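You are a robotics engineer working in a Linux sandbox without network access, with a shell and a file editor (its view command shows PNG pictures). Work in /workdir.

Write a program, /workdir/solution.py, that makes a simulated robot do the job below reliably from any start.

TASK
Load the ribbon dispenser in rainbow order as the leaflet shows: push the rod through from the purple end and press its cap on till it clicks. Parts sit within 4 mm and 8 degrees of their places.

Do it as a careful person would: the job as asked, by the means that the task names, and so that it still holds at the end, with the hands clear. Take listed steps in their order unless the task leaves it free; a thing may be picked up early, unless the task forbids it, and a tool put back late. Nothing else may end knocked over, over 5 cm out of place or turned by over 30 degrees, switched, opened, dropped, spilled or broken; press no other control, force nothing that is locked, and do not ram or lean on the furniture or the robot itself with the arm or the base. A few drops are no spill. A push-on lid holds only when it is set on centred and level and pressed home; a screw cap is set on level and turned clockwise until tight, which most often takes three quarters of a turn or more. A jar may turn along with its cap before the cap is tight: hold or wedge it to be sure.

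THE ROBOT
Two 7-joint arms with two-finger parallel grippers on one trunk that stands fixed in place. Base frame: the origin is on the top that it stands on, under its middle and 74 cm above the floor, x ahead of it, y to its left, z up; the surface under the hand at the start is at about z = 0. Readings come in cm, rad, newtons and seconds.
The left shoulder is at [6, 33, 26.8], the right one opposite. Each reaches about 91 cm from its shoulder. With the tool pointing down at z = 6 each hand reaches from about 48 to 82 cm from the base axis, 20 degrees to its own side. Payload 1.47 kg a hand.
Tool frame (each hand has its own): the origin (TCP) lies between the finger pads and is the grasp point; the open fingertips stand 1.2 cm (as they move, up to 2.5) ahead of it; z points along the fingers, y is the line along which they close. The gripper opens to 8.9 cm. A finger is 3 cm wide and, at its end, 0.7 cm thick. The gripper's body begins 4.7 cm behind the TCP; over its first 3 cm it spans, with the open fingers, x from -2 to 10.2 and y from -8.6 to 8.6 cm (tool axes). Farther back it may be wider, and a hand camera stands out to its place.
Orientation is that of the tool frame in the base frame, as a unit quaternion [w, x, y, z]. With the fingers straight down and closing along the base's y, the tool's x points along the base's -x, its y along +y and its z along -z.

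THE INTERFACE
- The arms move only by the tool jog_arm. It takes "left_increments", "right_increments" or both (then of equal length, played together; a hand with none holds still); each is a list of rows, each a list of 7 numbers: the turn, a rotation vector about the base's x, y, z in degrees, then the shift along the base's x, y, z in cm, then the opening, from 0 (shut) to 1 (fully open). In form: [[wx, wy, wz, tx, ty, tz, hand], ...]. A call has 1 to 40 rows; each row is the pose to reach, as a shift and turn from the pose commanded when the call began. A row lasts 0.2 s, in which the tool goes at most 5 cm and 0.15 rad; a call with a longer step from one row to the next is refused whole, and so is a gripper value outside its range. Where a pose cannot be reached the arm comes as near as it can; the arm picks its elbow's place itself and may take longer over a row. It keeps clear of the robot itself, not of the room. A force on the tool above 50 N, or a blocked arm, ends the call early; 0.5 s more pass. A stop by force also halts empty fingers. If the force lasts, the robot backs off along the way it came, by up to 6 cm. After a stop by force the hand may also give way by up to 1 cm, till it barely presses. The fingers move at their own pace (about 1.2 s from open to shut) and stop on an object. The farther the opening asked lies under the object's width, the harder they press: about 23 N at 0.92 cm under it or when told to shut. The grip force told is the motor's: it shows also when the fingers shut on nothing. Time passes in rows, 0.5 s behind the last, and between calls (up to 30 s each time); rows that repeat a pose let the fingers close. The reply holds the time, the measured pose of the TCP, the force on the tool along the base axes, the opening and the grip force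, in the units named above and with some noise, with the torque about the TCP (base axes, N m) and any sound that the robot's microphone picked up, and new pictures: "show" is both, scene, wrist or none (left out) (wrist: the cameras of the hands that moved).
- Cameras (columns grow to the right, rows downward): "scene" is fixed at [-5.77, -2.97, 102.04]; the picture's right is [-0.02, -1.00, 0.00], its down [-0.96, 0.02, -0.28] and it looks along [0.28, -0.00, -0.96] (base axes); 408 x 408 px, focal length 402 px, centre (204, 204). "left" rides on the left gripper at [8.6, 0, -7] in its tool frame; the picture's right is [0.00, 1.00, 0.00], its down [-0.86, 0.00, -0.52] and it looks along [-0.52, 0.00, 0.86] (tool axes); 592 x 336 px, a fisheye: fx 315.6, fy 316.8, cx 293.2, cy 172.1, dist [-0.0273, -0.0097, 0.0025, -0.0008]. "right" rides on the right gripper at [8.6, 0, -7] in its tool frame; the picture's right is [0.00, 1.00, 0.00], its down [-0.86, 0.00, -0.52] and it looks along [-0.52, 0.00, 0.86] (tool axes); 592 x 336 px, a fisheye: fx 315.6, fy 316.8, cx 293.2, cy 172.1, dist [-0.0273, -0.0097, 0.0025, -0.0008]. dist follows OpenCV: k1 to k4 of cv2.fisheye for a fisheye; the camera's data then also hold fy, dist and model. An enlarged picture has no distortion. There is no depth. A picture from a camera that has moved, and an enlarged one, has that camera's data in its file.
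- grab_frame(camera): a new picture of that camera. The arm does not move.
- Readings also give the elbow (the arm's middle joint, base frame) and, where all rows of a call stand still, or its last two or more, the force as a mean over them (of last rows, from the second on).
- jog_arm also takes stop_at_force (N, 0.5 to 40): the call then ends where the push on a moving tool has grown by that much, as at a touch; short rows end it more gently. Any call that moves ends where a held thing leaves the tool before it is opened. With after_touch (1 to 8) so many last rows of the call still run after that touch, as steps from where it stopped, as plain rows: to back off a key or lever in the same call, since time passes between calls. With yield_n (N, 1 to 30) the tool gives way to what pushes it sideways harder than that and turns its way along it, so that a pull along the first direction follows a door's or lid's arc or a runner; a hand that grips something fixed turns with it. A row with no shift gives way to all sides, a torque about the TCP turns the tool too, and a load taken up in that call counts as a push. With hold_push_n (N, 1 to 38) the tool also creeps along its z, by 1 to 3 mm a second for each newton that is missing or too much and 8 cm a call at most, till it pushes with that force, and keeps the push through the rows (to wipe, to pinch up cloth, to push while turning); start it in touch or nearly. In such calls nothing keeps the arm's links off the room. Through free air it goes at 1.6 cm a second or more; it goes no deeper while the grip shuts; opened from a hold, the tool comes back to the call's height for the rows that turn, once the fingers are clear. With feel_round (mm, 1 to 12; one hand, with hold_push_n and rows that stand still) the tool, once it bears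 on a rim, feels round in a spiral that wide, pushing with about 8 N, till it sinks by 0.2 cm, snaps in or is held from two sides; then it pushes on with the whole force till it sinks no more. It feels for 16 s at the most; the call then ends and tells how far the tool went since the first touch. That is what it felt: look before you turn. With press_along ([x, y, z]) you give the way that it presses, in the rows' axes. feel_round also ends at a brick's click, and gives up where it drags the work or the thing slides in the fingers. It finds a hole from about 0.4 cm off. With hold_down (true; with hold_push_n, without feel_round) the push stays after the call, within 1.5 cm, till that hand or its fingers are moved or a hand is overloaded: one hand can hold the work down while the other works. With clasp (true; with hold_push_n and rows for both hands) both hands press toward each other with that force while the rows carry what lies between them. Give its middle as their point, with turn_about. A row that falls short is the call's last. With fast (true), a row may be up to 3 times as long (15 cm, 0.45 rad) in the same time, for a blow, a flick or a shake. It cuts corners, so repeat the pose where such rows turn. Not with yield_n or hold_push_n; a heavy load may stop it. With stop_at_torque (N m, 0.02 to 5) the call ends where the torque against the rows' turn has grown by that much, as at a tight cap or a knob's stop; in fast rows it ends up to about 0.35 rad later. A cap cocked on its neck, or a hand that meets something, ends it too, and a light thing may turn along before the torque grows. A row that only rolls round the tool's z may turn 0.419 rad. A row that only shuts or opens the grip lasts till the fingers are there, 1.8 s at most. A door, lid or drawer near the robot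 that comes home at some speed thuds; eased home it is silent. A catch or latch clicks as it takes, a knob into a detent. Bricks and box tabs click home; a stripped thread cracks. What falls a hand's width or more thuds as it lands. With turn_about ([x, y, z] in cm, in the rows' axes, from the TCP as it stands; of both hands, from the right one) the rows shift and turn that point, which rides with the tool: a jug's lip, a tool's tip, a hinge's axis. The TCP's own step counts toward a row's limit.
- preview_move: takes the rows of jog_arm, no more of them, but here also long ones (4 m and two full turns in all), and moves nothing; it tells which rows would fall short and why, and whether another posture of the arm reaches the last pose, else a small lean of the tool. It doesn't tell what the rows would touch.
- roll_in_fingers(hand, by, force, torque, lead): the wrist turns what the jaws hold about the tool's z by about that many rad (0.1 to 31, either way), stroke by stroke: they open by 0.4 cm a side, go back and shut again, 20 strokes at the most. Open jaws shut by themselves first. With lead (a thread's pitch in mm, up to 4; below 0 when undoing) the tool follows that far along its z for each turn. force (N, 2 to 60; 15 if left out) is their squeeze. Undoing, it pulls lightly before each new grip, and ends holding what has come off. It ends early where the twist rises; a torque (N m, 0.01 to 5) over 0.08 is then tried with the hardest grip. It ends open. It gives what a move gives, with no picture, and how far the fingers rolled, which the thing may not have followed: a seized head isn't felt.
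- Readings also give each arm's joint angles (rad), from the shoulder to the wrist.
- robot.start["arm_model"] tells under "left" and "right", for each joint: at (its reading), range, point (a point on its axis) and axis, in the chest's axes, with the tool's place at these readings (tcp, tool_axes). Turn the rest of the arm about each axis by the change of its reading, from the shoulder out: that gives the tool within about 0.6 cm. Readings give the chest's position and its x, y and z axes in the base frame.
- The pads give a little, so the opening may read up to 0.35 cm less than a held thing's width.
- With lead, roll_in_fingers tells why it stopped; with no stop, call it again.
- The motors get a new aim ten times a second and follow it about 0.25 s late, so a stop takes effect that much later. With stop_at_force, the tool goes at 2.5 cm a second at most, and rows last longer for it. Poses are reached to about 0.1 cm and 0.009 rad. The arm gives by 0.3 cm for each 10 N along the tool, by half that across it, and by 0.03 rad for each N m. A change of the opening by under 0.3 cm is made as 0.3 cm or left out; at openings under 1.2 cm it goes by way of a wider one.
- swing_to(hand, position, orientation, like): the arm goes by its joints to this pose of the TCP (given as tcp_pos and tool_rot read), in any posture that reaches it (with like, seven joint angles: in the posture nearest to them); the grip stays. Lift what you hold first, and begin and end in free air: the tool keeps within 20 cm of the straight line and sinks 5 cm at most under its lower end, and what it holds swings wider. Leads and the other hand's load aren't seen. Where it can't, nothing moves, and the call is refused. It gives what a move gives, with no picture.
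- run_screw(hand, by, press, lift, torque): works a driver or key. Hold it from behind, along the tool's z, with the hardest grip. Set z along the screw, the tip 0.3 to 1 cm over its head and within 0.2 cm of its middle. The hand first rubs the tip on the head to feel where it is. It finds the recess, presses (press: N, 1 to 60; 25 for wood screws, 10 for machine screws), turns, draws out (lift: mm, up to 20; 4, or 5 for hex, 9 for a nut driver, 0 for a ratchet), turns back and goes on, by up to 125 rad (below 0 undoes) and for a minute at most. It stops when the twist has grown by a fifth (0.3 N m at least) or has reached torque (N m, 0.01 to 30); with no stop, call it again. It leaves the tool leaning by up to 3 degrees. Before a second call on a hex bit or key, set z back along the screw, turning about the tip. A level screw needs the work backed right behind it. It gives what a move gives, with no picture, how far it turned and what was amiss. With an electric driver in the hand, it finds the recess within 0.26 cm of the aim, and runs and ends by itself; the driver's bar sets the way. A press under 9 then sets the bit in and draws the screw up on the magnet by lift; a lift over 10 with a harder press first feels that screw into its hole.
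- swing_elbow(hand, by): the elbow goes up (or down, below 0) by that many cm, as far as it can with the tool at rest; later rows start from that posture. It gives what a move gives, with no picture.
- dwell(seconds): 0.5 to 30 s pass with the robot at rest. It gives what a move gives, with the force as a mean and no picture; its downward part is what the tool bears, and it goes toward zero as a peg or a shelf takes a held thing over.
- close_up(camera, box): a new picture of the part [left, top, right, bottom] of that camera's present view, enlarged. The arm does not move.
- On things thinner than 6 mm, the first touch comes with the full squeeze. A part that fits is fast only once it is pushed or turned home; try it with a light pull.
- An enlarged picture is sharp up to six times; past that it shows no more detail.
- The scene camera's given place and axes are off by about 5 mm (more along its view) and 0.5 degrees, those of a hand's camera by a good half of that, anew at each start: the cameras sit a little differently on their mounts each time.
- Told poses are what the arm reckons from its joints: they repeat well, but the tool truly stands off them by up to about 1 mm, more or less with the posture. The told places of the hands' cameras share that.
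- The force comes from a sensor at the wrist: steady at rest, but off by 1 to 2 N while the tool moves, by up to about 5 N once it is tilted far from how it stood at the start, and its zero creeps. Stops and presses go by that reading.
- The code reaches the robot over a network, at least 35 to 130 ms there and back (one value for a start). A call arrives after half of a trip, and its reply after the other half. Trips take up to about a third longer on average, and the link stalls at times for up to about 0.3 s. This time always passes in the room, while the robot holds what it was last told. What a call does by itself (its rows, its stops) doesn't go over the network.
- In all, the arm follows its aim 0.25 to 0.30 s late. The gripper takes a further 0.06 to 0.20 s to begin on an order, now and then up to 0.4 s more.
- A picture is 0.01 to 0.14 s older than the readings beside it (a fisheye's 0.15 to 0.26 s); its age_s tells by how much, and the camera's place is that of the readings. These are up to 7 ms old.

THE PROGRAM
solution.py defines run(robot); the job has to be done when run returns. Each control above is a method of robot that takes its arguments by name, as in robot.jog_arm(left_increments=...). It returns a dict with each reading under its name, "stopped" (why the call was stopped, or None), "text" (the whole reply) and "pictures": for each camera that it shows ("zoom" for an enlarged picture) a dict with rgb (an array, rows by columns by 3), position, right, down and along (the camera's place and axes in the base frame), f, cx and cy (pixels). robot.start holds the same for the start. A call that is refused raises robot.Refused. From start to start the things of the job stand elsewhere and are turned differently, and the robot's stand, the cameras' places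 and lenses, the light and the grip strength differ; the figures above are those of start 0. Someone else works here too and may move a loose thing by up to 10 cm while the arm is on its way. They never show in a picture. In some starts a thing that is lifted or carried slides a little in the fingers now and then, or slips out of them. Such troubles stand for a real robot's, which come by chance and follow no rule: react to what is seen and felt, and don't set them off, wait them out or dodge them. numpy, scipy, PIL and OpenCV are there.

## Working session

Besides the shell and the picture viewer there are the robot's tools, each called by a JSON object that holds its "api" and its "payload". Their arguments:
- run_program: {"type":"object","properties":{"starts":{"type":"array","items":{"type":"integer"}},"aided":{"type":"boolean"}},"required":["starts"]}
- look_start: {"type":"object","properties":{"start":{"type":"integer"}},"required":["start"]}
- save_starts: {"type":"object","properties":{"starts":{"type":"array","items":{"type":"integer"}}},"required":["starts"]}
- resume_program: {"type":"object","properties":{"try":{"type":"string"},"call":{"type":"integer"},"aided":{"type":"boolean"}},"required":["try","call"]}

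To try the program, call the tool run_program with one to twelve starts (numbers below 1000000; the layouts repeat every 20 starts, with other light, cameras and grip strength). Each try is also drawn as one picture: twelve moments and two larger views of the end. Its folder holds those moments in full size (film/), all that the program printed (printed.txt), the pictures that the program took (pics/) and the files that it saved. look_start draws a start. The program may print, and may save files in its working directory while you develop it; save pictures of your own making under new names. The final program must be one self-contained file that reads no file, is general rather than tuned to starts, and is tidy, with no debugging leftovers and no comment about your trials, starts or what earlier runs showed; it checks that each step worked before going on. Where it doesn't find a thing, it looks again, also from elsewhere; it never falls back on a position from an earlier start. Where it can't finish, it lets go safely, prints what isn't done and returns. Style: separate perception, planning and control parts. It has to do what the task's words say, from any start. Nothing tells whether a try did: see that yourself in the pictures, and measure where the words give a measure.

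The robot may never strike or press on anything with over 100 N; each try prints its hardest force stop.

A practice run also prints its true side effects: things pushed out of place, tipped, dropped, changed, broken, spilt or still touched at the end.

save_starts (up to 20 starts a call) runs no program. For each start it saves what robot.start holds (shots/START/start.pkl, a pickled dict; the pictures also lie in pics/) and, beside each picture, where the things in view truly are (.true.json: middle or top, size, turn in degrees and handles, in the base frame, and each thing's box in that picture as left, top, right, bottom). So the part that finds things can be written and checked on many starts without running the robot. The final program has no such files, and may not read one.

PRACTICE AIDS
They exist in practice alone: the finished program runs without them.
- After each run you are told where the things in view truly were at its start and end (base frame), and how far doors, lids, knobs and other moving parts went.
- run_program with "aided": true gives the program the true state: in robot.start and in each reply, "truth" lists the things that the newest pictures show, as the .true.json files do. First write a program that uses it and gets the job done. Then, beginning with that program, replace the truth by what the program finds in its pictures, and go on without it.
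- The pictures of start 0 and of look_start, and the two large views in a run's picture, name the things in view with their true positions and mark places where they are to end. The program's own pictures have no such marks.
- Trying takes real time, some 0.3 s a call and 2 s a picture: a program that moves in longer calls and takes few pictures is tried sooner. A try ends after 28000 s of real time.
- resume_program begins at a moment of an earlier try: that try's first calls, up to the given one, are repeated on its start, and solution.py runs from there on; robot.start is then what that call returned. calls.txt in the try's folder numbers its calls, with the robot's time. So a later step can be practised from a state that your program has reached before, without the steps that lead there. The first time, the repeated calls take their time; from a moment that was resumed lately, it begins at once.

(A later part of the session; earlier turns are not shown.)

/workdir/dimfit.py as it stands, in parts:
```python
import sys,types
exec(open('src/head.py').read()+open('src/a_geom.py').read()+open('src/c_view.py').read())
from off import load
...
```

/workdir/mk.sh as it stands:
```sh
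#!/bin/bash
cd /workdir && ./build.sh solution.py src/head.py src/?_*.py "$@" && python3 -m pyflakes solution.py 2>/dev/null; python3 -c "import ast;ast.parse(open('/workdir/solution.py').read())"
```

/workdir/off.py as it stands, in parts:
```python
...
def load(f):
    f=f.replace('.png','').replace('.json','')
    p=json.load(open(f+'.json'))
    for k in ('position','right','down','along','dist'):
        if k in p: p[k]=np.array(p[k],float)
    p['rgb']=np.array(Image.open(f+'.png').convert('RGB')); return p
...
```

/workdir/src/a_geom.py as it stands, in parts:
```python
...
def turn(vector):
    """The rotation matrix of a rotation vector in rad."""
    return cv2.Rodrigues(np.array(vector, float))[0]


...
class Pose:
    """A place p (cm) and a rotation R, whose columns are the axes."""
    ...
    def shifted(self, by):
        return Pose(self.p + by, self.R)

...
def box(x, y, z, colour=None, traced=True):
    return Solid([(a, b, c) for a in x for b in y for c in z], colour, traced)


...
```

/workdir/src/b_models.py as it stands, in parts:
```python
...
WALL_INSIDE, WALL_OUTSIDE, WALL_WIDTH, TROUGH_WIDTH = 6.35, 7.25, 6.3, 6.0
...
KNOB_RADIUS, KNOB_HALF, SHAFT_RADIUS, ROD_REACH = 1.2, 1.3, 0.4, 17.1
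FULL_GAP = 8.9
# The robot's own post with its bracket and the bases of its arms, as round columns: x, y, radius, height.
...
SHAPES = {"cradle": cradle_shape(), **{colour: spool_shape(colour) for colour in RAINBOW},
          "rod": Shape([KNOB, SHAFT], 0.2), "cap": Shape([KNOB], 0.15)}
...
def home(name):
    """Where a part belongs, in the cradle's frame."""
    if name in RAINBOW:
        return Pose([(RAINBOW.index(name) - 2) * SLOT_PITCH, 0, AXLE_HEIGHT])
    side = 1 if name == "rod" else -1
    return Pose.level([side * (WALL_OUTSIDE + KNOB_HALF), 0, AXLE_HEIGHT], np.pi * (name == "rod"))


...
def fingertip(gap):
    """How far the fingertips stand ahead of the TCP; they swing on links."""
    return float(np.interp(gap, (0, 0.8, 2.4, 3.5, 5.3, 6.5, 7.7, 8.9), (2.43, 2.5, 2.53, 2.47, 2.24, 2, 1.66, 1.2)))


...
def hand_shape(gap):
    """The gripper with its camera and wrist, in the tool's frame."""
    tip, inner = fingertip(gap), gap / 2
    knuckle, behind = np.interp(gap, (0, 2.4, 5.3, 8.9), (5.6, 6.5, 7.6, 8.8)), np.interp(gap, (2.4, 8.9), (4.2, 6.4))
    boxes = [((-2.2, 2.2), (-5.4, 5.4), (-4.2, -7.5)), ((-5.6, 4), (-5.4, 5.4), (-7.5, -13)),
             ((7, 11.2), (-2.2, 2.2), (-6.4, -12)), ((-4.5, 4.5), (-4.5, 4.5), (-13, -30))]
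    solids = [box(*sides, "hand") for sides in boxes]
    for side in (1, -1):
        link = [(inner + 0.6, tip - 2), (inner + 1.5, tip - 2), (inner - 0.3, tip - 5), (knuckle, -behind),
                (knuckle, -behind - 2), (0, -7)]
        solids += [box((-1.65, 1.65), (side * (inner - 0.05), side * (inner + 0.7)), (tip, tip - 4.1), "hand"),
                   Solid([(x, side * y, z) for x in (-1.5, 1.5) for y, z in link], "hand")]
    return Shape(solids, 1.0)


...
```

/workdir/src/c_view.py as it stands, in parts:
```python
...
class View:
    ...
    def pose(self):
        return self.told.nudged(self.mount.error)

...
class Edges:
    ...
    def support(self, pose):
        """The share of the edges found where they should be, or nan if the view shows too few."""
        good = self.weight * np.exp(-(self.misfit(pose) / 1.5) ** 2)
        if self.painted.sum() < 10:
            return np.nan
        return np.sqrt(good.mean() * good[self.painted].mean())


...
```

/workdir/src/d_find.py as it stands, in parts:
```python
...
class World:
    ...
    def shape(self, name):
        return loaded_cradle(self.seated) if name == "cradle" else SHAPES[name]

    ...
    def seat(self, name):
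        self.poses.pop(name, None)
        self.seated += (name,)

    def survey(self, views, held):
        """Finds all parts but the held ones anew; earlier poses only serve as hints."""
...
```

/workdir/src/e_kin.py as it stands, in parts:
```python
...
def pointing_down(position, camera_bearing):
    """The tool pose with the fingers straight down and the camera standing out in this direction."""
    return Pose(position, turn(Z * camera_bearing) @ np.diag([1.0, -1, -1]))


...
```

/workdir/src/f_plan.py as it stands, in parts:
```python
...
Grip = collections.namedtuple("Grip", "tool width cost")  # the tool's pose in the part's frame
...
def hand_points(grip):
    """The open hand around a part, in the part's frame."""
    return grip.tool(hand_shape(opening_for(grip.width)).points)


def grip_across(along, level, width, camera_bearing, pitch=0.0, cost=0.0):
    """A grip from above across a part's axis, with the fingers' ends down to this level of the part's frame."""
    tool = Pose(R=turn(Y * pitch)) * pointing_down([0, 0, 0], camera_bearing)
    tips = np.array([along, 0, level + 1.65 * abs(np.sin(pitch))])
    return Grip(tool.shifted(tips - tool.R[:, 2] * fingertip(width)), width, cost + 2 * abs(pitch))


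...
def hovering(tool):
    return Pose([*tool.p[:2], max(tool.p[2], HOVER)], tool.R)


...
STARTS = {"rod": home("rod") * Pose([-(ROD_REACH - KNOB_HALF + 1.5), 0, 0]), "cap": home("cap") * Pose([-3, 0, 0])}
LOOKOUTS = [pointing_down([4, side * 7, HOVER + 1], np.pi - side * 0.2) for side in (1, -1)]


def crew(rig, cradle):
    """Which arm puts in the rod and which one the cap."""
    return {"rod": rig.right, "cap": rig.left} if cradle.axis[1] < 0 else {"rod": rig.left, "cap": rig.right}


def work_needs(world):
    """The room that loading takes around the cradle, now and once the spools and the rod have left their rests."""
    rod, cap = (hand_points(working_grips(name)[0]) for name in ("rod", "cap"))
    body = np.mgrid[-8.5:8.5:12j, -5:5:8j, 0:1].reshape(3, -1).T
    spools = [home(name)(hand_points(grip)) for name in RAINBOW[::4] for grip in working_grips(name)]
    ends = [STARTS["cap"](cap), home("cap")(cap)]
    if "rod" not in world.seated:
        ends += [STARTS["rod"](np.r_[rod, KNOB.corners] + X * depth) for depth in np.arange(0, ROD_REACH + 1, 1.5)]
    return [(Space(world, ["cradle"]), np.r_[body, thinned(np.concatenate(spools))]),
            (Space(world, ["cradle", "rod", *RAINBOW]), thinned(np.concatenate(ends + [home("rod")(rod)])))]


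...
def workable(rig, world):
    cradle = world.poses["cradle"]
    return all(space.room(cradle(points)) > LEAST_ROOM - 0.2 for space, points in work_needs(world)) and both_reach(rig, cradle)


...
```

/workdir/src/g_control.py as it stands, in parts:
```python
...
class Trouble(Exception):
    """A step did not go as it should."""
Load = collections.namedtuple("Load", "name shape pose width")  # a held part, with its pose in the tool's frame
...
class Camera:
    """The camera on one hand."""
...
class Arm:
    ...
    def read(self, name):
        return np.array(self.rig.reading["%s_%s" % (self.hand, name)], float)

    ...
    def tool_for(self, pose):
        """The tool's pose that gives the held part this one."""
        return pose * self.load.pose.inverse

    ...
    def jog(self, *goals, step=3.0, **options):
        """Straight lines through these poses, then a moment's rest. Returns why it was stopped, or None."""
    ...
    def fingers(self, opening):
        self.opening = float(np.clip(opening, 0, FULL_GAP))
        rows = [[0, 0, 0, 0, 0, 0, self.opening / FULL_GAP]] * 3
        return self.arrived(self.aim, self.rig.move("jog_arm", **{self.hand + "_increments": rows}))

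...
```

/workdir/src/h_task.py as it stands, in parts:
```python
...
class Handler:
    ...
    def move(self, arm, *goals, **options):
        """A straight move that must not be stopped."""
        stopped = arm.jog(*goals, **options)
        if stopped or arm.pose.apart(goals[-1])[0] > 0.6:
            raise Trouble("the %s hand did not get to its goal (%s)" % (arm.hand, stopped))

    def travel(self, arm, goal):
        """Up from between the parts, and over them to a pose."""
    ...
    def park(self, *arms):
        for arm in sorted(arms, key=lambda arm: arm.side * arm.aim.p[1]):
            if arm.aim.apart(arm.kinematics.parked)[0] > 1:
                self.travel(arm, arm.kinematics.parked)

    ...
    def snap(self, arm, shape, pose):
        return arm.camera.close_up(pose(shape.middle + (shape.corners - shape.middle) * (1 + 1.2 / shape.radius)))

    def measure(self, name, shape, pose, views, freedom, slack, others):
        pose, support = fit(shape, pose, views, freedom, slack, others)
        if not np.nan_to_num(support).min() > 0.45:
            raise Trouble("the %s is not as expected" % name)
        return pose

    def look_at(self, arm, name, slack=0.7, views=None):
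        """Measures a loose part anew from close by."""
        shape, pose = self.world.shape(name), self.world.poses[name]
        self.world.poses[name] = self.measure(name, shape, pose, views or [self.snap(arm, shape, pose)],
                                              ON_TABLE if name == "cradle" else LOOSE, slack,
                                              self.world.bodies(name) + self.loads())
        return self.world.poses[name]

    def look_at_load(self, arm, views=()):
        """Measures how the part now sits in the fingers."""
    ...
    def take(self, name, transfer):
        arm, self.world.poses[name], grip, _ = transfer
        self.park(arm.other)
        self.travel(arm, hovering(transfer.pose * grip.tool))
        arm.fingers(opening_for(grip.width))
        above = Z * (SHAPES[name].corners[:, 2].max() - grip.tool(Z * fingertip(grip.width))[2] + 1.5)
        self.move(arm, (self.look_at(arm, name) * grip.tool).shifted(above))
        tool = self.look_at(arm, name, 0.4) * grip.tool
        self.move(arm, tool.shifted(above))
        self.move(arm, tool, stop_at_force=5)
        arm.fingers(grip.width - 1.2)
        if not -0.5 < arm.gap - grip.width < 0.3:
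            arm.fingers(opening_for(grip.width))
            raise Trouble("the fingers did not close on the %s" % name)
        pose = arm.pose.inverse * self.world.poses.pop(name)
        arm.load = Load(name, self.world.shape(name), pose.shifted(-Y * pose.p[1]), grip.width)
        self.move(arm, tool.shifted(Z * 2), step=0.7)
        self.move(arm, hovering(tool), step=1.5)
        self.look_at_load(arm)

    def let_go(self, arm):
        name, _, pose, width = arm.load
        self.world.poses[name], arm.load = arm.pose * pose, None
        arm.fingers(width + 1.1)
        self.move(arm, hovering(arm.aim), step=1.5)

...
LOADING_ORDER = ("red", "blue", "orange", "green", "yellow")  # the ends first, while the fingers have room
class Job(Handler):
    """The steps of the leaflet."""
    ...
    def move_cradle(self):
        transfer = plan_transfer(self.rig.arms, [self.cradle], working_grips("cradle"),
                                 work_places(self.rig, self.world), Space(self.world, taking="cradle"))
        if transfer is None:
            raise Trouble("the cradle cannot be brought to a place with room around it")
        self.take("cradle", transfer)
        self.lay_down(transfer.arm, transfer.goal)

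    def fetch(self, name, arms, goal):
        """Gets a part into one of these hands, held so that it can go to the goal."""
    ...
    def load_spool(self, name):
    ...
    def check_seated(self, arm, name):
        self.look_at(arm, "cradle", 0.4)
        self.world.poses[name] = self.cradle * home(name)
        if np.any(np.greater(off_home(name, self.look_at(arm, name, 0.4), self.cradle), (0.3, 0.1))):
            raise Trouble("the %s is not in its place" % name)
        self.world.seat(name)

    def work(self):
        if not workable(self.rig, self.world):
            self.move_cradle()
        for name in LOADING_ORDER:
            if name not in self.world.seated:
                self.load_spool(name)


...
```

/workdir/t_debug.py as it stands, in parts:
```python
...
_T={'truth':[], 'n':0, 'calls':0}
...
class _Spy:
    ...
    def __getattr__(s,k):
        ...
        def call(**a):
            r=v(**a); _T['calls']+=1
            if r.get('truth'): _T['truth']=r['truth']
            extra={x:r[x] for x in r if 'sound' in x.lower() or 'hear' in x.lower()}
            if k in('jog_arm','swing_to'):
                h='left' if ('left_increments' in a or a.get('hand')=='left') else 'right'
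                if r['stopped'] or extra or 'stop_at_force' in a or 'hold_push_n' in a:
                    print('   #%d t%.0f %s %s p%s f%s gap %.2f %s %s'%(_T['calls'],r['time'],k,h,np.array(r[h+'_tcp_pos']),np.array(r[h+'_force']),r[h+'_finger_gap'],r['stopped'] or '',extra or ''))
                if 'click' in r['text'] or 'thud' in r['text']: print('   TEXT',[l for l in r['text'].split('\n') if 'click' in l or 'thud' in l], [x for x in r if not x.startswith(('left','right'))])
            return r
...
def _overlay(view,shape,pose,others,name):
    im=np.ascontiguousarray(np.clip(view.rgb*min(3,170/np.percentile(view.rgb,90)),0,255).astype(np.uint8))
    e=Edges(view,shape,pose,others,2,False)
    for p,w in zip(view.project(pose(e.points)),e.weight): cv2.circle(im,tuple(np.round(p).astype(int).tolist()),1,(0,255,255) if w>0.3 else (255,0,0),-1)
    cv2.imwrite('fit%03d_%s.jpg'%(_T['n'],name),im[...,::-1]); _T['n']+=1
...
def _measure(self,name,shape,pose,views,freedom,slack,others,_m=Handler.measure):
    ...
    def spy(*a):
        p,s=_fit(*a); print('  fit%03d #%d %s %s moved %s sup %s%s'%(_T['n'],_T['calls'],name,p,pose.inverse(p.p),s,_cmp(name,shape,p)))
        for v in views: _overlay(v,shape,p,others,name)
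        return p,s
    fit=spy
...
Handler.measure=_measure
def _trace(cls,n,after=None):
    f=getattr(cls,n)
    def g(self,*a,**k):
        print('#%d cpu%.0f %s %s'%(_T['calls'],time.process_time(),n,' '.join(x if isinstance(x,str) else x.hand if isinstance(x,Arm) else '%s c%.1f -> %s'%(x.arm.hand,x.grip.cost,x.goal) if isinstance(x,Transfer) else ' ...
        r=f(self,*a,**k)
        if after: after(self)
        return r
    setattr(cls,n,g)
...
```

```bash
cd /workdir && cat > fits.py <<'EOF'
import sys,glob,cv2,numpy as np
# usage: fits.py rundir size cols idx...
d=glob.glob('runs/'+sys.argv[1]+'*')[0]; S=int(sys.argv[2]); cols=int(sys.argv[3]); ims=[]
for i in sys.argv[4:]:
    f=glob.glob(d+'/**/fit%03d_*'%int(i),recursive=True)[0]; im=cv2.imread(f); k=S/max(im.shape[:2])
    im=cv2.resize(im,None,fx=k,fy=k,interpolation=cv2.INTER_AREA); c=np.zeros((S,S,3),np.uint8); c[:im.shape[0],:im.shape[1]]=im
    cv2.putText(c,f.split('/')[-1][3:-4],(5,20),0,0.7,(0,255,0),2); ims.append(c)
while len(ims)%cols: ims.append(np.zeros((S,S,3),np.uint8))
cv2.imwrite('v/m.png',np.vstack([np.hstack(ims[i:i+cols]) for i in range(0,len(ims),cols)]))
EOF
ls runs/008_start3 | head -30; python3 fits.py 008_start3 560 3 1 2 5 8 9 10
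```

```text
calls.txt
film
film.png
fit000_cradle.jpg
fit001_cradle.jpg
fit002_cradle.jpg
fit003_cradle.jpg
fit004_cradle.jpg
fit005_red.jpg
fit006_red.jpg
fit007_red.jpg
fit008_cradle.jpg
fit009_red.jpg
fit010_cradle.jpg
pics
printed.txt
solution.py
```

View /workdir/v/m.png

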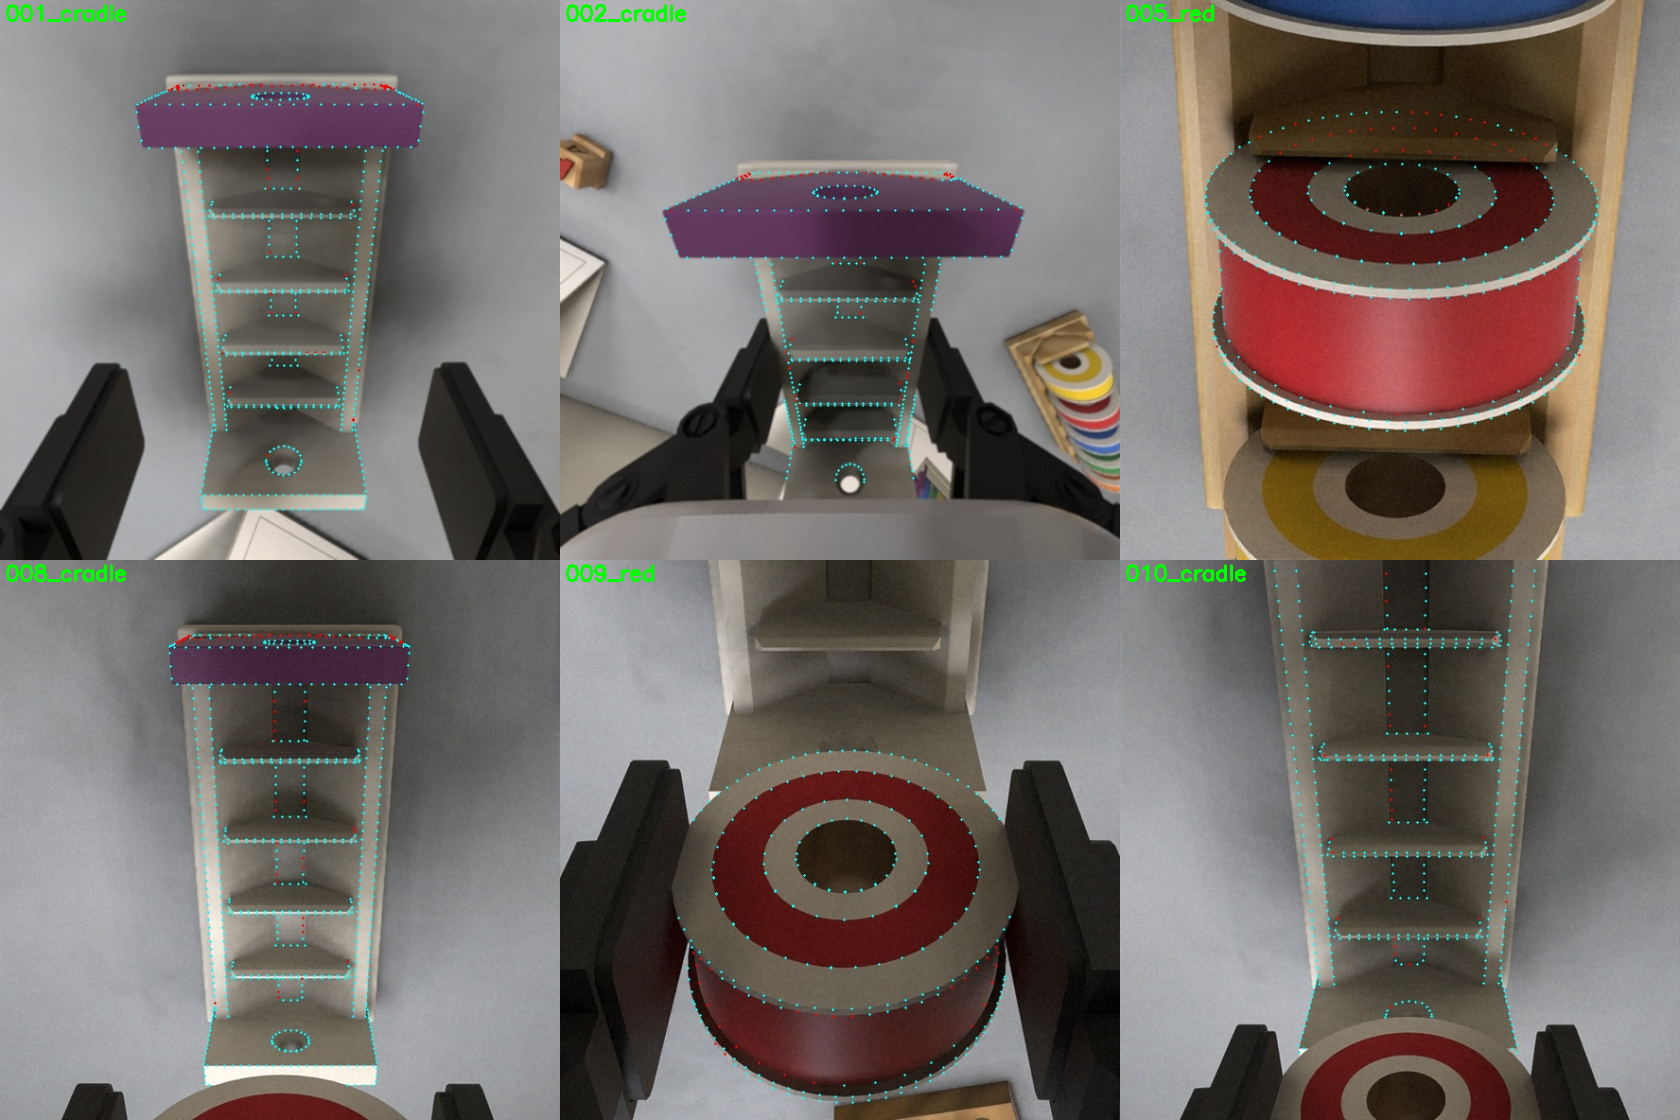

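```bash
cd /workdir && python3 - <<'PY'
s=open('src/c_view.py').read()
s=s.replace('''        if self.painted.sum() < 10:
            return np.nan
        return np.sqrt(good.mean() * good[self.painted].mean())''','''        if self.painted.sum() < 10:
            return good.mean() if len(good) > 80 else np.nan
        return np.sqrt(good.mean() * good[self.painted].mean())''')
open('src/c_view.py','w').write(s)
s=open('src/h_task.py').read()
s=s.replace("min() > 0.45:","min() > 0.35:")
open('src/h_task.py','w').write(s)
s=open('t_debug.py').read()
s=s.replace("        for v in views: _overlay(v,shape,p,others,name)\n","""        pickle.dump(dict(name=name,seated=self.world.seated,pose=(pose.p,pose.R),fit=(p.p,p.R),freedom=freedom,slack=slack,truth=_T['truth'],
            loose={n:(q.p,q.R) for n,q in self.world.poses.items()},loads=[(x.load.name,(x.pose*x.load.pose).p,(x.pose*x.load.pose).R) for x in self.rig.arms if x.load],
            views=[dict(call=v.call,error=v.mount.error,balance=v.mount.balance,hands=v.hs) for v in views]),open('fit%03d.pkl'%_T['n'],'wb'))
        for v in views: _overlay(v,shape,p,others,name)
""")
s=s.replace("def _trace(","""def _close_up(self,points,_c=Camera.close_up):
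    v=_c(self,points); v.call=_T['calls']; v.hs=[(round(a.gap,1),a.pose.p,a.pose.R) for a in self.arm.rig.arms]; return v
Camera.close_up=_close_up
def _trace(""",1)
s=s.replace("r['stopped'] or ''","(r['stopped'] or '')[:80]")
open('t_debug.py','w').write(s)
PY
./mk.sh t_debug.py; ls runs/008_start3/pics | tail -5; tail -5 runs/008_start3/calls.txt | cut -c1-200; cat off.py
```

```text
087_zoom.png
090_zoom.json
090_zoom.png
091_zoom.json
091_zoom.png
69 138.1 s jog_arm
70 138.2 s close_up
71 139.9 s jog_arm
72 140.0 s close_up
73 140.4 s close_up
import json,glob,numpy as np,cv2
from PIL import Image
np.set_printoptions(precision=3,suppress=True,linewidth=200)
def load(f):
    f=f.replace('.png','').replace('.json','')
    p=json.load(open(f+'.json'))
    for k in ('position','right','down','along','dist'):
        if k in p: p[k]=np.array(p[k],float)
    p['rgb']=np.array(Image.open(f+'.png').convert('RGB')); return p
def ray(p,u,v):
    d=p['along']+p['right']*(u-p['cx'])/p['f']+p['down']*(v-p['cy'])/p['f']; return d/np.linalg.norm(d)
def bp(p,u,v,z):
    d=ray(p,u,v); return p['position']+d*(z-p['position'][2])/d[2]
def tri(*obs):
    A=np.zeros((3,3));b=np.zeros(3)
    for p,u,v in obs:
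        d=ray(p,u,v);M=np.eye(3)-np.outer(d,d);A+=M;b+=M@p['position']
    return np.linalg.solve(A,b)
```

{"api": "run_program", "payload": {"starts": [3], "aided": true}}

```text
start 3: the program ran to its end; ended at 92 s after 43 calls; force stops 0; side effects: none; picture: runs/009_start3/film.png
truly, at the start (base frame, cm): dispenser cradle middle [36.7, -25.4, 2.9], turned -141.0 degrees; red ribbon spool middle [33.6, 1.8, 4.2], turned -17.0 degrees; orange ribbon spool middle [38.1, 16.7, 4.2], turned -17.0 degrees; yellow ribbon spool middle [32.1, -3.2, 4.2], turned -17.0 degrees; green ribbon spool middle [36.6, 11.7, 4.2], turned -17.0 degrees; blue ribbon spool middle [35.1, 6.8, 4.2], turned -17.0 degrees; wooden rod middle [14.6, -0.6, 2.0], turned 93.0 degrees; purple end cap middle [24.4, 13.3, 1.2], turned 102.0 degrees; spool rest middle [35.1, 6.8, 1.8], turned -107.0 degrees; leaflet middle [60.4, 2.1, 13.3], turned -95.0 degrees; letter a block middle [43.5, -43.8, 1.4], turned -87.0 degrees; thumb nut middle [29.0, -43.5, 0.6], turned 0.0 degrees; letter o block middle [43.9, -49.0, 1.4], turned -94.0 degrees; rod rest middle [14.6, -1.0, 1.1], turned -87.0 degrees; letter k block middle [43.5, -54.2, 1.4], turned -90.0 degrees
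truly, at the end (base frame, cm): dispenser cradle middle [36.8, -25.5, 2.9], turned -141.0 degrees; red ribbon spool middle [33.6, 1.8, 4.2], turned -17.0 degrees; orange ribbon spool middle [38.1, 16.7, 4.2], turned -17.0 degrees; yellow ribbon spool middle [32.1, -3.2, 4.2], turned -17.0 degrees; green ribbon spool middle [36.6, 11.7, 4.2], turned -17.0 degrees; blue ribbon spool middle [35.1, 6.8, 4.2], turned -17.0 degrees; wooden rod middle [14.6, -0.6, 2.0], turned 93.0 degrees; purple end cap middle [24.4, 13.3, 1.2], turned 102.0 degrees; letter a block middle [43.5, -43.8, 1.4], turned -87.0 degrees; thumb nut middle [29.0, -43.5, 0.6], turned 0.0 degrees; letter o block middle [43.9, -49.0, 1.4], turned -94.0 degrees; letter k block middle [43.5, -54.2, 1.4], turned -90.0 degrees; spool rest middle [35.1, 6.8, 1.8], turned -107.0 degrees; rod rest middle [14.6, -1.0, 1.1], turned -87.0 degrees; leaflet middle [60.4, 2.1, 13.3], turned -95.0 degrees; stamp mount middle [33.5, -62.0, 2.0], turned -90.0 degrees
#0 cpu1 survey 
  seated () cal [np.True_, np.True_]
   cradle [36.77 -25.52 -0.11] heading -140.9 slope 0.0
   red [33.63 1.65 4.10] heading 74.4 slope -0.1
   orange [38.11 16.57 4.03] heading 73.5 slope -0.9
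   yellow [32.14 -3.33 4.09] heading 74.1 slope -1.0
   green [36.62 11.60 4.09] heading 74.4 slope -0.2
   blue [35.14 6.69 4.12] heading 74.3 slope 0.3
   rod [15.00 -8.67 1.90] heading 92.0 slope -0.5
   cap [24.40 13.15 0.99] heading 103.3 slope 0.3
#32 cpu28 move_cradle 
#32 cpu44 take cradle right c0.0 -> [38.00 -20.00 0.00] heading 75.0 slope 0.0
  fit000 #36 cradle [36.66 -25.56 -0.06] heading -140.9 slope 0.2 moved [ 0.12 -0.04  0.05] sup [0.57] err [ 0.13  0.1  -0.06] 0.1
  fit001 #38 cradle [36.69 -25.51 -0.07] heading -140.9 slope 0.2 moved [-0.05 -0.02 -0.01] sup [0.57] err [ 0.07  0.08 -0.07] 0.1
   #40 t86 jog_arm right p[ 36.65 -25.5    3.59] f[-0.1  0.2  0.4] gap 7.59  
   #43 t92 jog_arm right p[ 36.67 -25.5   14.03] f[0.  0.3 0.4] gap 4.81 stopped in row 7 (right hand): the held thing left the tool; the commanded pose  
the right hand did not get to its goal (stopped in row 7 (right hand): the held thing left the tool; the commanded pose is now the measured one)
```

```bash
cd /workdir && python3 - <<'PY'
s=open('src/f_plan.py').read()
s=s.replace('''def crew(''','''# Fingers that back the white wall while the rod goes in, and the knob while the cap goes on.
BEHIND_WALL = Grip(pointing_down([-WALL_OUTSIDE - FINGER_HALF - 0.1, 0, 2.6 + fingertip(3)], np.pi), 3.0, 0)
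BEHIND_KNOB = Grip(pointing_down([WALL_OUTSIDE + 2 * KNOB_HALF + FINGER_HALF, 0, 3.3 + fingertip(0)], 0), 0.0, 0)


def crew(''',1).replace("(1, -1)]\n\n\n# Fingers","(1, -1)]\n# Fingers")
s=s.replace('ends = [STARTS["cap"](cap), home("cap")(cap)]','ends = [STARTS["cap"](cap), home("cap")(cap), hand_points(BEHIND_WALL), hand_points(BEHIND_KNOB)]')
s=s.replace('np.concatenate(ends + [home("rod")(rod)])','np.concatenate(ends)').replace("level + 1.65 *","level + FINGER_HALF *")
open('src/f_plan.py','w').write(s)
s=open('src/b_models.py').read()
s=s.replace("FULL_GAP = 8.9","FULL_GAP, FINGER_HALF = 8.9, 1.65").replace("box((-1.65, 1.65), (side * (inner","box((-FINGER_HALF, FINGER_HALF), (side * (inner")
open('src/b_models.py','w').write(s)

s=open('src/h_task.py').read()
s=s.replace('''        pose = arm.pose.inverse * self.world.poses.pop(name)
        arm.load = Load(name, self.world.shape(name), pose.shifted(-Y * pose.p[1]), grip.width)
''','''        pose = arm.pose.inverse * self.world.poses.pop(name)
        squared = Pose(pose.p * [1, 0, 1], grip.tool.R.T @ turn(Y * -np.arcsin((tool.R @ pose.R)[2, 0] - (tool.R @ grip.tool.R.T)[2, 0])))
        arm.load = Load(name, self.world.shape(name), squared, grip.width)
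''').replace("grip.tool.R.T @ turn(Y * -np.arcsin((tool.R @ pose.R)[2, 0] - (tool.R @ grip.tool.R.T)[2, 0]))","grip.tool.R.T")
s=s.replace('''        if not -0.5 < arm.gap''','''        print('GAP', name, arm.gap)
        if not -0.5 < arm.gap''')
a=s.index('    def work(self):')
s=s[:a]+'''    def back(self, arm, grip, standoff):
        """Sets the fingers down behind an end of the cradle."""
        self.travel(arm, hovering(self.cradle * grip.tool.shifted(X * standoff)))
        arm.fingers(grip.width)
        self.look_at(arm, "cradle")
        self.move(arm, self.cradle * grip.tool.shifted(X * standoff + Z * 4))
        self.move(arm, self.cradle * grip.tool.shifted(X * standoff), stop_at_force=5)
        arm.jog(self.cradle * grip.tool, step=0.2, stop_at_force=3)

    def insert_rod(self):
        arm, helper = crew(self.rig, self.cradle).values()
        self.fetch("rod", [arm], self.cradle * STARTS["rod"])
        self.travel(arm, hovering(arm.tool_for(self.cradle * STARTS["rod"])))
        self.look_at_load(arm)
        self.travel(helper, self.cradle * LOOKOUTS[0])
        self.look_at(helper, "cradle")
        self.move(arm, hovering(arm.tool_for(self.cradle * STARTS["rod"])))
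        self.move(arm, arm.tool_for(self.cradle * STARTS["rod"]), stop_at_force=5)
        cradle_views, rod_views = [], []
        for lookout in LOOKOUTS:
            self.move(helper, self.cradle * lookout)
            cradle_views.append(self.snap(helper, self.world.shape("cradle"), self.cradle))
            rod_views.append(self.snap(helper, arm.load.shape, arm.pose * arm.load.pose))
        cradle = self.look_at(helper, "cradle", 0.4, cradle_views)
        self.look_at_load(arm, rod_views)
        self.back(helper, BEHIND_WALL, -0.6)
        self.move(arm, arm.tool_for(cradle * STARTS["rod"]))
        arm.jog(arm.tool_for(cradle * home("rod") * Pose(X * 0.6)), step=0.6, stop_at_force=10)
        if np.linalg.norm(arm.pose.p - arm.tool_for(cradle * home("rod")).p) > 0.7:
            raise Trouble("the rod does not go through")
        self.move(helper, helper.aim.shifted(-cradle.axis * 1.5))
        self.let_go(arm)
        self.move(helper, hovering(helper.aim))
        self.check_seated(arm, "rod")

    def press_cap(self):
        helper, arm = crew(self.rig, self.cradle).values()
        self.fetch("cap", [arm], self.cradle * STARTS["cap"])
        self.travel(arm, hovering(arm.tool_for(self.cradle * STARTS["cap"])))
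        self.back(helper, BEHIND_KNOB, 0.8)
        self.look_at(arm, "cradle")
        self.move(arm, arm.tool_for(self.cradle * STARTS["cap"]), stop_at_force=5)
        self.look_at_load(arm)
        self.move(arm, arm.tool_for(self.cradle * STARTS["cap"]))
        arm.jog(arm.tool_for(self.cradle * home("cap") * Pose(X * 1.2)), step=0.15, stop_at_force=32)
        print(self.rig.reading["text"])
        self.move(arm, arm.tool_for(self.cradle * home("cap")))
        self.move(helper, helper.aim.shifted(self.cradle.axis * 1.0))
        self.let_go(arm)
        self.move(helper, hovering(helper.aim))
        self.check_seated(arm, "cap")

    def work(self):
        missing = [name for name in SHAPES if name not in (*self.world.poses, *self.world.seated)]
        if missing:
            raise Trouble("not found: " + ", ".join(missing))
        if not workable(self.rig, self.world):
            self.move_cradle()
        for name in LOADING_ORDER:
            if name not in self.world.seated:
                self.load_spool(name)
        if "rod" not in self.world.seated:
            self.insert_rod()
        if "cap" not in self.world.seated:
            self.press_cap()
        self.park(*self.rig.arms)

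    def recover(self):
        for arm in self.rig.arms:
            if arm.load and arm.gap < arm.load.width - 0.6:
                arm.load = None
            if arm.load:
                return False
        return True


def run(robot):
    job = Job(robot)
    for _ in range(4):
        try:
            job.survey()
            job.work()
            return
        except Trouble as trouble:
            print(trouble)
            if not job.recover():
                return
'''
open('src/h_task.py','w').write(s)
s=open('src/d_find.py').read()
s=s.replace('''        self.poses.pop(name, None)
''','''        self.poses.pop(name, None)
''')
open('src/d_find.py','w').write(s)
PY
./mk.sh t_debug.py
```

```text
(no output)
```

{"api": "run_program", "payload": {"starts": [3], "aided": true}}

```text
start 3: the program ran to its end; ended at 350 s after 187 calls; force stops 0; side effects: spool orange is still touched; picture: runs/010_start3/film.png
truly, at the start (base frame, cm): dispenser cradle middle [36.7, -25.4, 2.9], turned -141.0 degrees; red ribbon spool middle [33.6, 1.8, 4.2], turned -17.0 degrees; orange ribbon spool middle [38.1, 16.7, 4.2], turned -17.0 degrees; yellow ribbon spool middle [32.1, -3.2, 4.2], turned -17.0 degrees; green ribbon spool middle [36.6, 11.7, 4.2], turned -17.0 degrees; blue ribbon spool middle [35.1, 6.8, 4.2], turned -17.0 degrees; wooden rod middle [14.6, -0.6, 2.0], turned 93.0 degrees; purple end cap middle [24.4, 13.3, 1.2], turned 102.0 degrees; spool rest middle [35.1, 6.8, 1.8], turned -107.0 degrees; leaflet middle [60.4, 2.1, 13.3], turned -95.0 degrees; letter a block middle [43.5, -43.8, 1.4], turned -87.0 degrees; thumb nut middle [29.0, -43.5, 0.6], turned 0.0 degrees; letter o block middle [43.9, -49.0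, 1.4], turned -94.0 degrees; rod rest middle [14.6, -1.0, 1.1], turned -87.0 degrees; letter k block middle [43.5, -54.2, 1.4], turned -90.0 degrees
truly, at the end (base frame, cm): dispenser cradle middle [38.1, -20.2, 2.9], turned 75.0 degrees; red ribbon spool middle [36.7, -25.3, 4.2], turned 49.0 degrees; orange ribbon spool middle [37.4, -23.1, 6.3], turned -115.0 degrees; yellow ribbon spool middle [32.1, -3.2, 4.2], turned 160.0 degrees; green ribbon spool middle [36.6, 11.7, 4.2], turned -14.0 degrees; blue ribbon spool middle [39.4, -15.3, 4.2], turned -31.0 degrees; wooden rod middle [14.6, -0.6, 2.0], turned 93.0 degrees; purple end cap middle [24.4, 13.3, 1.2], turned 102.0 degrees; letter a block middle [43.5, -43.8, 1.4], turned -87.0 degrees; thumb nut middle [29.0, -43.5, 0.6], turned 0.0 degrees; letter o block middle [43.9, -49.0, 1.4], turned -94.0 degrees; spool rest middle [35.1, 6.7, 1.8], turned -107.0 degrees; rod rest middle [14.6, -1.0, 1.1], turned -87.0 degrees; letter k block middle [43.5, -54.2, 1.4], turned -90.0 degrees; leaflet middle [60.4, 2.1, 13.3], turned -95.0 degrees; leaflet middle [60.9, -62.0, 13.3], turned -90.0 degrees
  7.76] f[-0.3 -0.3  0. ] gap 5.31  
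   #131 t244 jog_arm left p[ 39.24 -15.76   5.13] f[-0.3  0.2  1. ] gap 5.31 stopped in row 16 (left hand): the force on the tool changed by as much as was a 
#131 cpu77 let_go left
  fit019 #134 cradle [38.09 -20.17 -0.04] heading 75.2 slope -0.1 moved [ 0.01 -0.01 -0.03] sup [0.68] err [ 0.04  0.02 -0.04] 0.2
  fit020 #135 blue [39.46 -15.07 4.49] heading 75.3 slope 0.1 moved [ 0.07 -0.02  0.34] sup [0.72] err [ 0.15 -0.02  0.29] 73.3
the blue is not in its place
#135 cpu78 recover 
#135 cpu78 survey 
  seated ('red', 'blue') cal [np.True_, np.True_]
   cradle [38.13 -20.31 -0.09] heading 75.0 slope -0.2
   orange [38.13 16.49 4.00] heading 73.5 slope -4.3
   yellow [32.17 -3.34 4.09] heading 74.5 slope -0.9
   green [36.64 11.60 4.08] heading 74.6 slope -0.6
   rod [14.99 -8.68 1.84] heading 91.6 slope -0.5
   cap [24.42 13.16 0.95] heading 103.6 slope 0.5
#161 cpu113 load_spool orange
#161 cpu114 take orange left c0.0 -> [37.46 -22.80 4.12] heading 75.0 slope -0.2
  fit021 #165 orange [38.12 16.88 4.45] heading 73.5 slope -0.1 moved [0.33 0.12 0.48] sup [0.62] err [0.17 0.03 0.25] 0.5
  fit022 #167 orange [38.15 16.90 4.41] heading 73.5 slope 0.1 moved [ 0.03 -0.02 -0.04] sup [0.64] err [0.21 0.   0.21] 0.5
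   #169 t326 jog_arm left p[38.23 17.29  5.64] f[-0.4  0.   0.4] gap 6.88  
GAP orange 5.31
  fit023 #173 orange [38.17 16.84 12.68] heading 73.5 slope 0.1 moved [ 0.   -0.01 -0.08] sup [0.74] err [ 0.15 -0.03  0.18] 1.5
  fit024 #176 cradle [38.08 -20.21 -0.02] heading 75.1 slope -0.2 moved [0.08 0.07 0.07] sup [0.53] err [-0.    0.02 -0.02] 0.1
  fit025 #178 orange [37.46 -22.66 11.02] heading 75.0 slope 2.1 moved [ 0.03 -0.04  0.64] sup [0.71] err [ 0.16 -0.02  0.11] -87.0
  fit026 #179 cradle [38.11 -20.17 -0.00] heading 75.2 slope -0.2 moved [ 0.04 -0.02  0.02] sup [0.82] err [ 0.04 -0.   -0.  ] 0.2
   #181 t341 jog_arm left p[ 37.55 -22.24   7.67] f[-0.2 -0.1 -0.1] gap 5.31  
   #183 t344 jog_arm left p[ 37.62 -22.21   6.86] f[-0.3  1.   0.1] gap 5.31 stopped in row 6 (left hand): the force on the tool changed by as much as was as 
   #185 t347 jog_arm left p[ 37.45 -22.13   6.4 ] f[-0.4  0.8  0.5] gap 5.31 stopped in row 9 (left hand): the force on the tool changed by as much as was as 
   #187 t350 jog_arm left p[ 37.5  -22.52   7.06] f[-0.7 -0.1  0.9] gap 5.31 stopped in row 6 (left hand): the force on the tool changed by as much as was as 
the orange spool does not go into its slot
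#187 cpu116 recover
```

```bash
cd /workdir && grep -v "^   #" runs/010_start3/printed.txt | head -70 | cut -c1-170; grep -c . runs/010_start3/calls.txt; ls runs/010_start3/pics | grep zoom.png | wc -l; grep -c close_up runs/010_start3/calls.txt; cat runs/010_start3/pics/$(ls runs/010_start3/pics | grep zoom.json | tail -1)
```

```text
#0 cpu1 survey 
  seated () cal [np.True_, np.True_]
   cradle [36.78 -25.52 -0.10] heading -140.9 slope -0.0
   red [33.66 1.65 4.07] heading 74.5 slope -0.4
   orange [38.13 16.56 4.00] heading 73.7 slope -1.9
   yellow [32.15 -3.32 4.10] heading 74.3 slope -0.8
   green [36.65 11.60 4.08] heading 74.7 slope -0.4
   blue [35.16 6.69 4.11] heading 75.4 slope 0.4
   rod [14.99 -8.68 1.85] heading 92.3 slope -0.5
   cap [24.42 13.15 0.97] heading 103.2 slope 0.3
#32 cpu24 move_cradle 
#32 cpu38 take cradle right c0.0 -> [38.00 -20.00 0.00] heading 75.0 slope 0.0
  fit000 #36 cradle [36.67 -25.54 -0.08] heading -140.9 slope 0.1 moved [ 0.1  -0.05  0.03] sup [0.56] err [ 0.1   0.09 -0.08] 0.1
  fit001 #38 cradle [36.73 -25.54 -0.01] heading -140.8 slope 0.2 moved [-0.05  0.03  0.06] sup [0.57] err [ 0.06  0.12 -0.01] 0.2
GAP cradle 6.0
  fit002 #44 cradle [36.75 -25.54 10.40] heading -140.8 slope 0.1 moved [ 0.    0.01 -0.  ] sup [0.57] err [0.12 0.07 0.  ] 0.2
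#44 cpu39 lay_down right 
  fit003 #47 cradle [37.86 -20.12 10.36] heading 75.2 slope -0.1 moved [-0.09  0.14  0.03] sup [0.58] err [-0.05  0.13 -0.04] 0.2
#50 cpu40 let_go right
  fit004 #53 cradle [37.93 -19.93 -0.04] heading 75.2 slope 0.1 moved [ 0.05  0.08 -0.04] sup [0.54] err [ 0.02  0.17 -0.04] 0.2
#53 cpu40 load_spool red
#53 cpu41 take red left c0.0 -> [36.61 -24.97 4.14] heading 75.2 slope 0.1
  fit005 #59 red [33.65 1.92 4.50] heading 73.4 slope 0.1 moved [0.26 0.09 0.43] sup [0.69] err [ 0.13 -0.01  0.3 ] 0.4
  fit006 #61 red [33.65 1.96 4.48] heading 73.4 slope 0.1 moved [ 0.04  0.   -0.02] sup [0.69] err [ 0.17 -0.01  0.28] 0.4
GAP red 5.31
  fit007 #67 red [33.67 1.94 12.62] heading 73.4 slope 0.2 moved [-0.05 -0.04 -0.16] sup [0.74] err [ 0.15 -0.03  0.12] 2.4
  fit008 #70 cradle [38.12 -20.01 0.01] heading 75.2 slope -0.0 moved [-0.02 -0.2   0.06] sup [0.56] err [ 0.   -0.02  0.01] 0.2
  fit009 #72 red [36.86 -24.66 10.39] heading 75.1 slope 0.0 moved [ 0.06 -0.01  0.02] sup [0.73] err [ 0.15 -0.02  0.09] 29.1
  fit010 #73 cradle [38.14 -19.97 -0.00] heading 75.2 slope 0.1 moved [ 0.04 -0.01 -0.02] sup [0.77] err [ 0.03 -0.03 -0.  ] 0.2
#79 cpu44 let_go left
  fit011 #82 cradle [38.13 -20.14 -0.02] heading 75.1 slope 0.1 moved [-0.17 -0.03 -0.02] sup [0.77] err [ 0.06 -0.01 -0.02] 0.1
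  fit012 #83 red [36.85 -24.91 4.48] heading 75.1 slope 0.1 moved [0.27 0.01 0.31] sup [0.74] err [ 0.2  -0.    0.28] 0.1
the red is not in its place
#83 cpu45 recover 
#83 cpu45 survey 
  seated ('red',) cal [np.True_, np.True_]
   cradle [38.12 -20.30 -0.10] heading 75.0 slope -0.1
   orange [38.12 16.52 4.00] heading 73.7 slope -3.2
   yellow [32.16 -3.32 4.10] heading 74.5 slope -0.6
   green [36.64 11.59 4.08] heading 74.8 slope -0.5
   blue [35.14 6.69 4.12] heading 75.4 slope 0.5
   rod [14.98 -8.67 1.86] heading 91.6 slope -0.4
   cap [24.43 13.16 0.97] heading 105.0 slope 0.3
#109 cpu74 load_spool blue
#109 cpu74 take blue left c0.0 -> [39.47 -15.27 4.09] heading 75.0 slope -0.1
  fit013 #113 blue [35.15 6.88 4.49] heading 73.5 slope 0.1 moved [0.19 0.04 0.36] sup [0.65] err [0.18 0.   0.28] -2.5
  fit014 #115 blue [35.14 6.88 4.46] heading 73.4 slope 0.1 moved [ 0.    0.01 -0.03] sup [0.67] err [0.19 0.01 0.26] -2.6
GAP blue 5.31
  fit015 #121 blue [35.15 6.88 12.57] heading 73.4 slope 0.1 moved [-0.02 -0.02 -0.15] sup [0.82] err [ 0.09 -0.03  0.17] -4.6
  fit016 #124 cradle [38.11 -20.17 0.00] heading 75.2 slope -0.2 moved [0.12 0.04 0.1 ] sup [0.55] err [ 0.04 -0.01  0.  ] 0.2
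  fit017 #126 blue [39.36 -15.56 11.03] heading 75.4 slope -1.8 moved [-0.05  0.02  0.63] sup [0.77] err [ 0.15 -0.02  0.13] -88.6
  fit018 #127 cradle [38.08 -20.18 -0.01] heading 75.1 slope -0.2 moved [-0.01  0.03 -0.01] sup [0.66] err [ 0.03  0.02 -0.01] 0.1
#131 cpu77 let_go left
  fit019 #134 cradle [38.09 -20.17 -0.04] heading 75.2 slope -0.1 moved [ 0.01 -0.01 -0.03] sup [0.68] err [ 0.04  0.02 -0.04] 0.2
  fit020 #135 blue [39.46 -15.07 4.49] heading 75.3 slope 0.1 moved [ 0.07 -0.02  0.34] sup [0.72] err [ 0.15 -0.02  0.29] 73.3
the blue is not in its place
#135 cpu78 recover 
#135 cpu78 survey 
  seated ('red', 'blue') cal [np.True_, np.True_]
   cradle [38.13 -20.31 -0.09] heading 75.0 slope -0.2
   orange [38.13 16.49 4.00] heading 73.5 slope -4.3
   yellow [32.17 -3.34 4.09] heading 74.5 slope -0.9
   green [36.64 11.60 4.08] heading 74.6 slope -0.6
   rod [14.99 -8.68 1.84] heading 91.6 slope -0.5
   cap [24.42 13.16 0.95] heading 103.6 slope 0.5
#161 cpu113 load_spool orange
#161 cpu114 take orange left c0.0 -> [37.46 -22.80 4.12] heading 75.0 slope -0.2
  fit021 #165 orange [38.12 16.88 4.45] heading 73.5 slope -0.1 moved [0.33 0.12 0.48] sup [0.62] err [0.17 0.03 0.25] 0.5
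  fit022 #167 orange [38.15 16.90 4.41] heading 73.5 slope 0.1 moved [ 0.03 -0.02 -0.04] sup [0.64] err [0.21 0.   0.21] 0.5
GAP orange 5.31
187
29
29
{"position": [39.75, -13.95, 18.63], "right": [0.9661, -0.2581, 0.001], "down": [-0.2212, -0.8259, 0.5187], "along": [-0.133, -0.5014, -0.855], "f": 552.6, "cx": 315.5, "cy": 380.4, "age_s": 0.223}
```

```bash
cd /workdir && python3 fits.py 010_start3 560 3 15 17 20 23 25 26; sed -n 119,128p runs/010_start3/calls.txt
```

```text
119 227.2 s jog_arm
120 229.1 s jog_arm
121 229.2 s close_up
122 232.3 s swing_to
123 233.3 s jog_arm
124 233.4 s close_up
125 235.1 s jog_arm
126 235.2 s close_up
127 235.4 s close_up
128 236.7 s jog_arm
```

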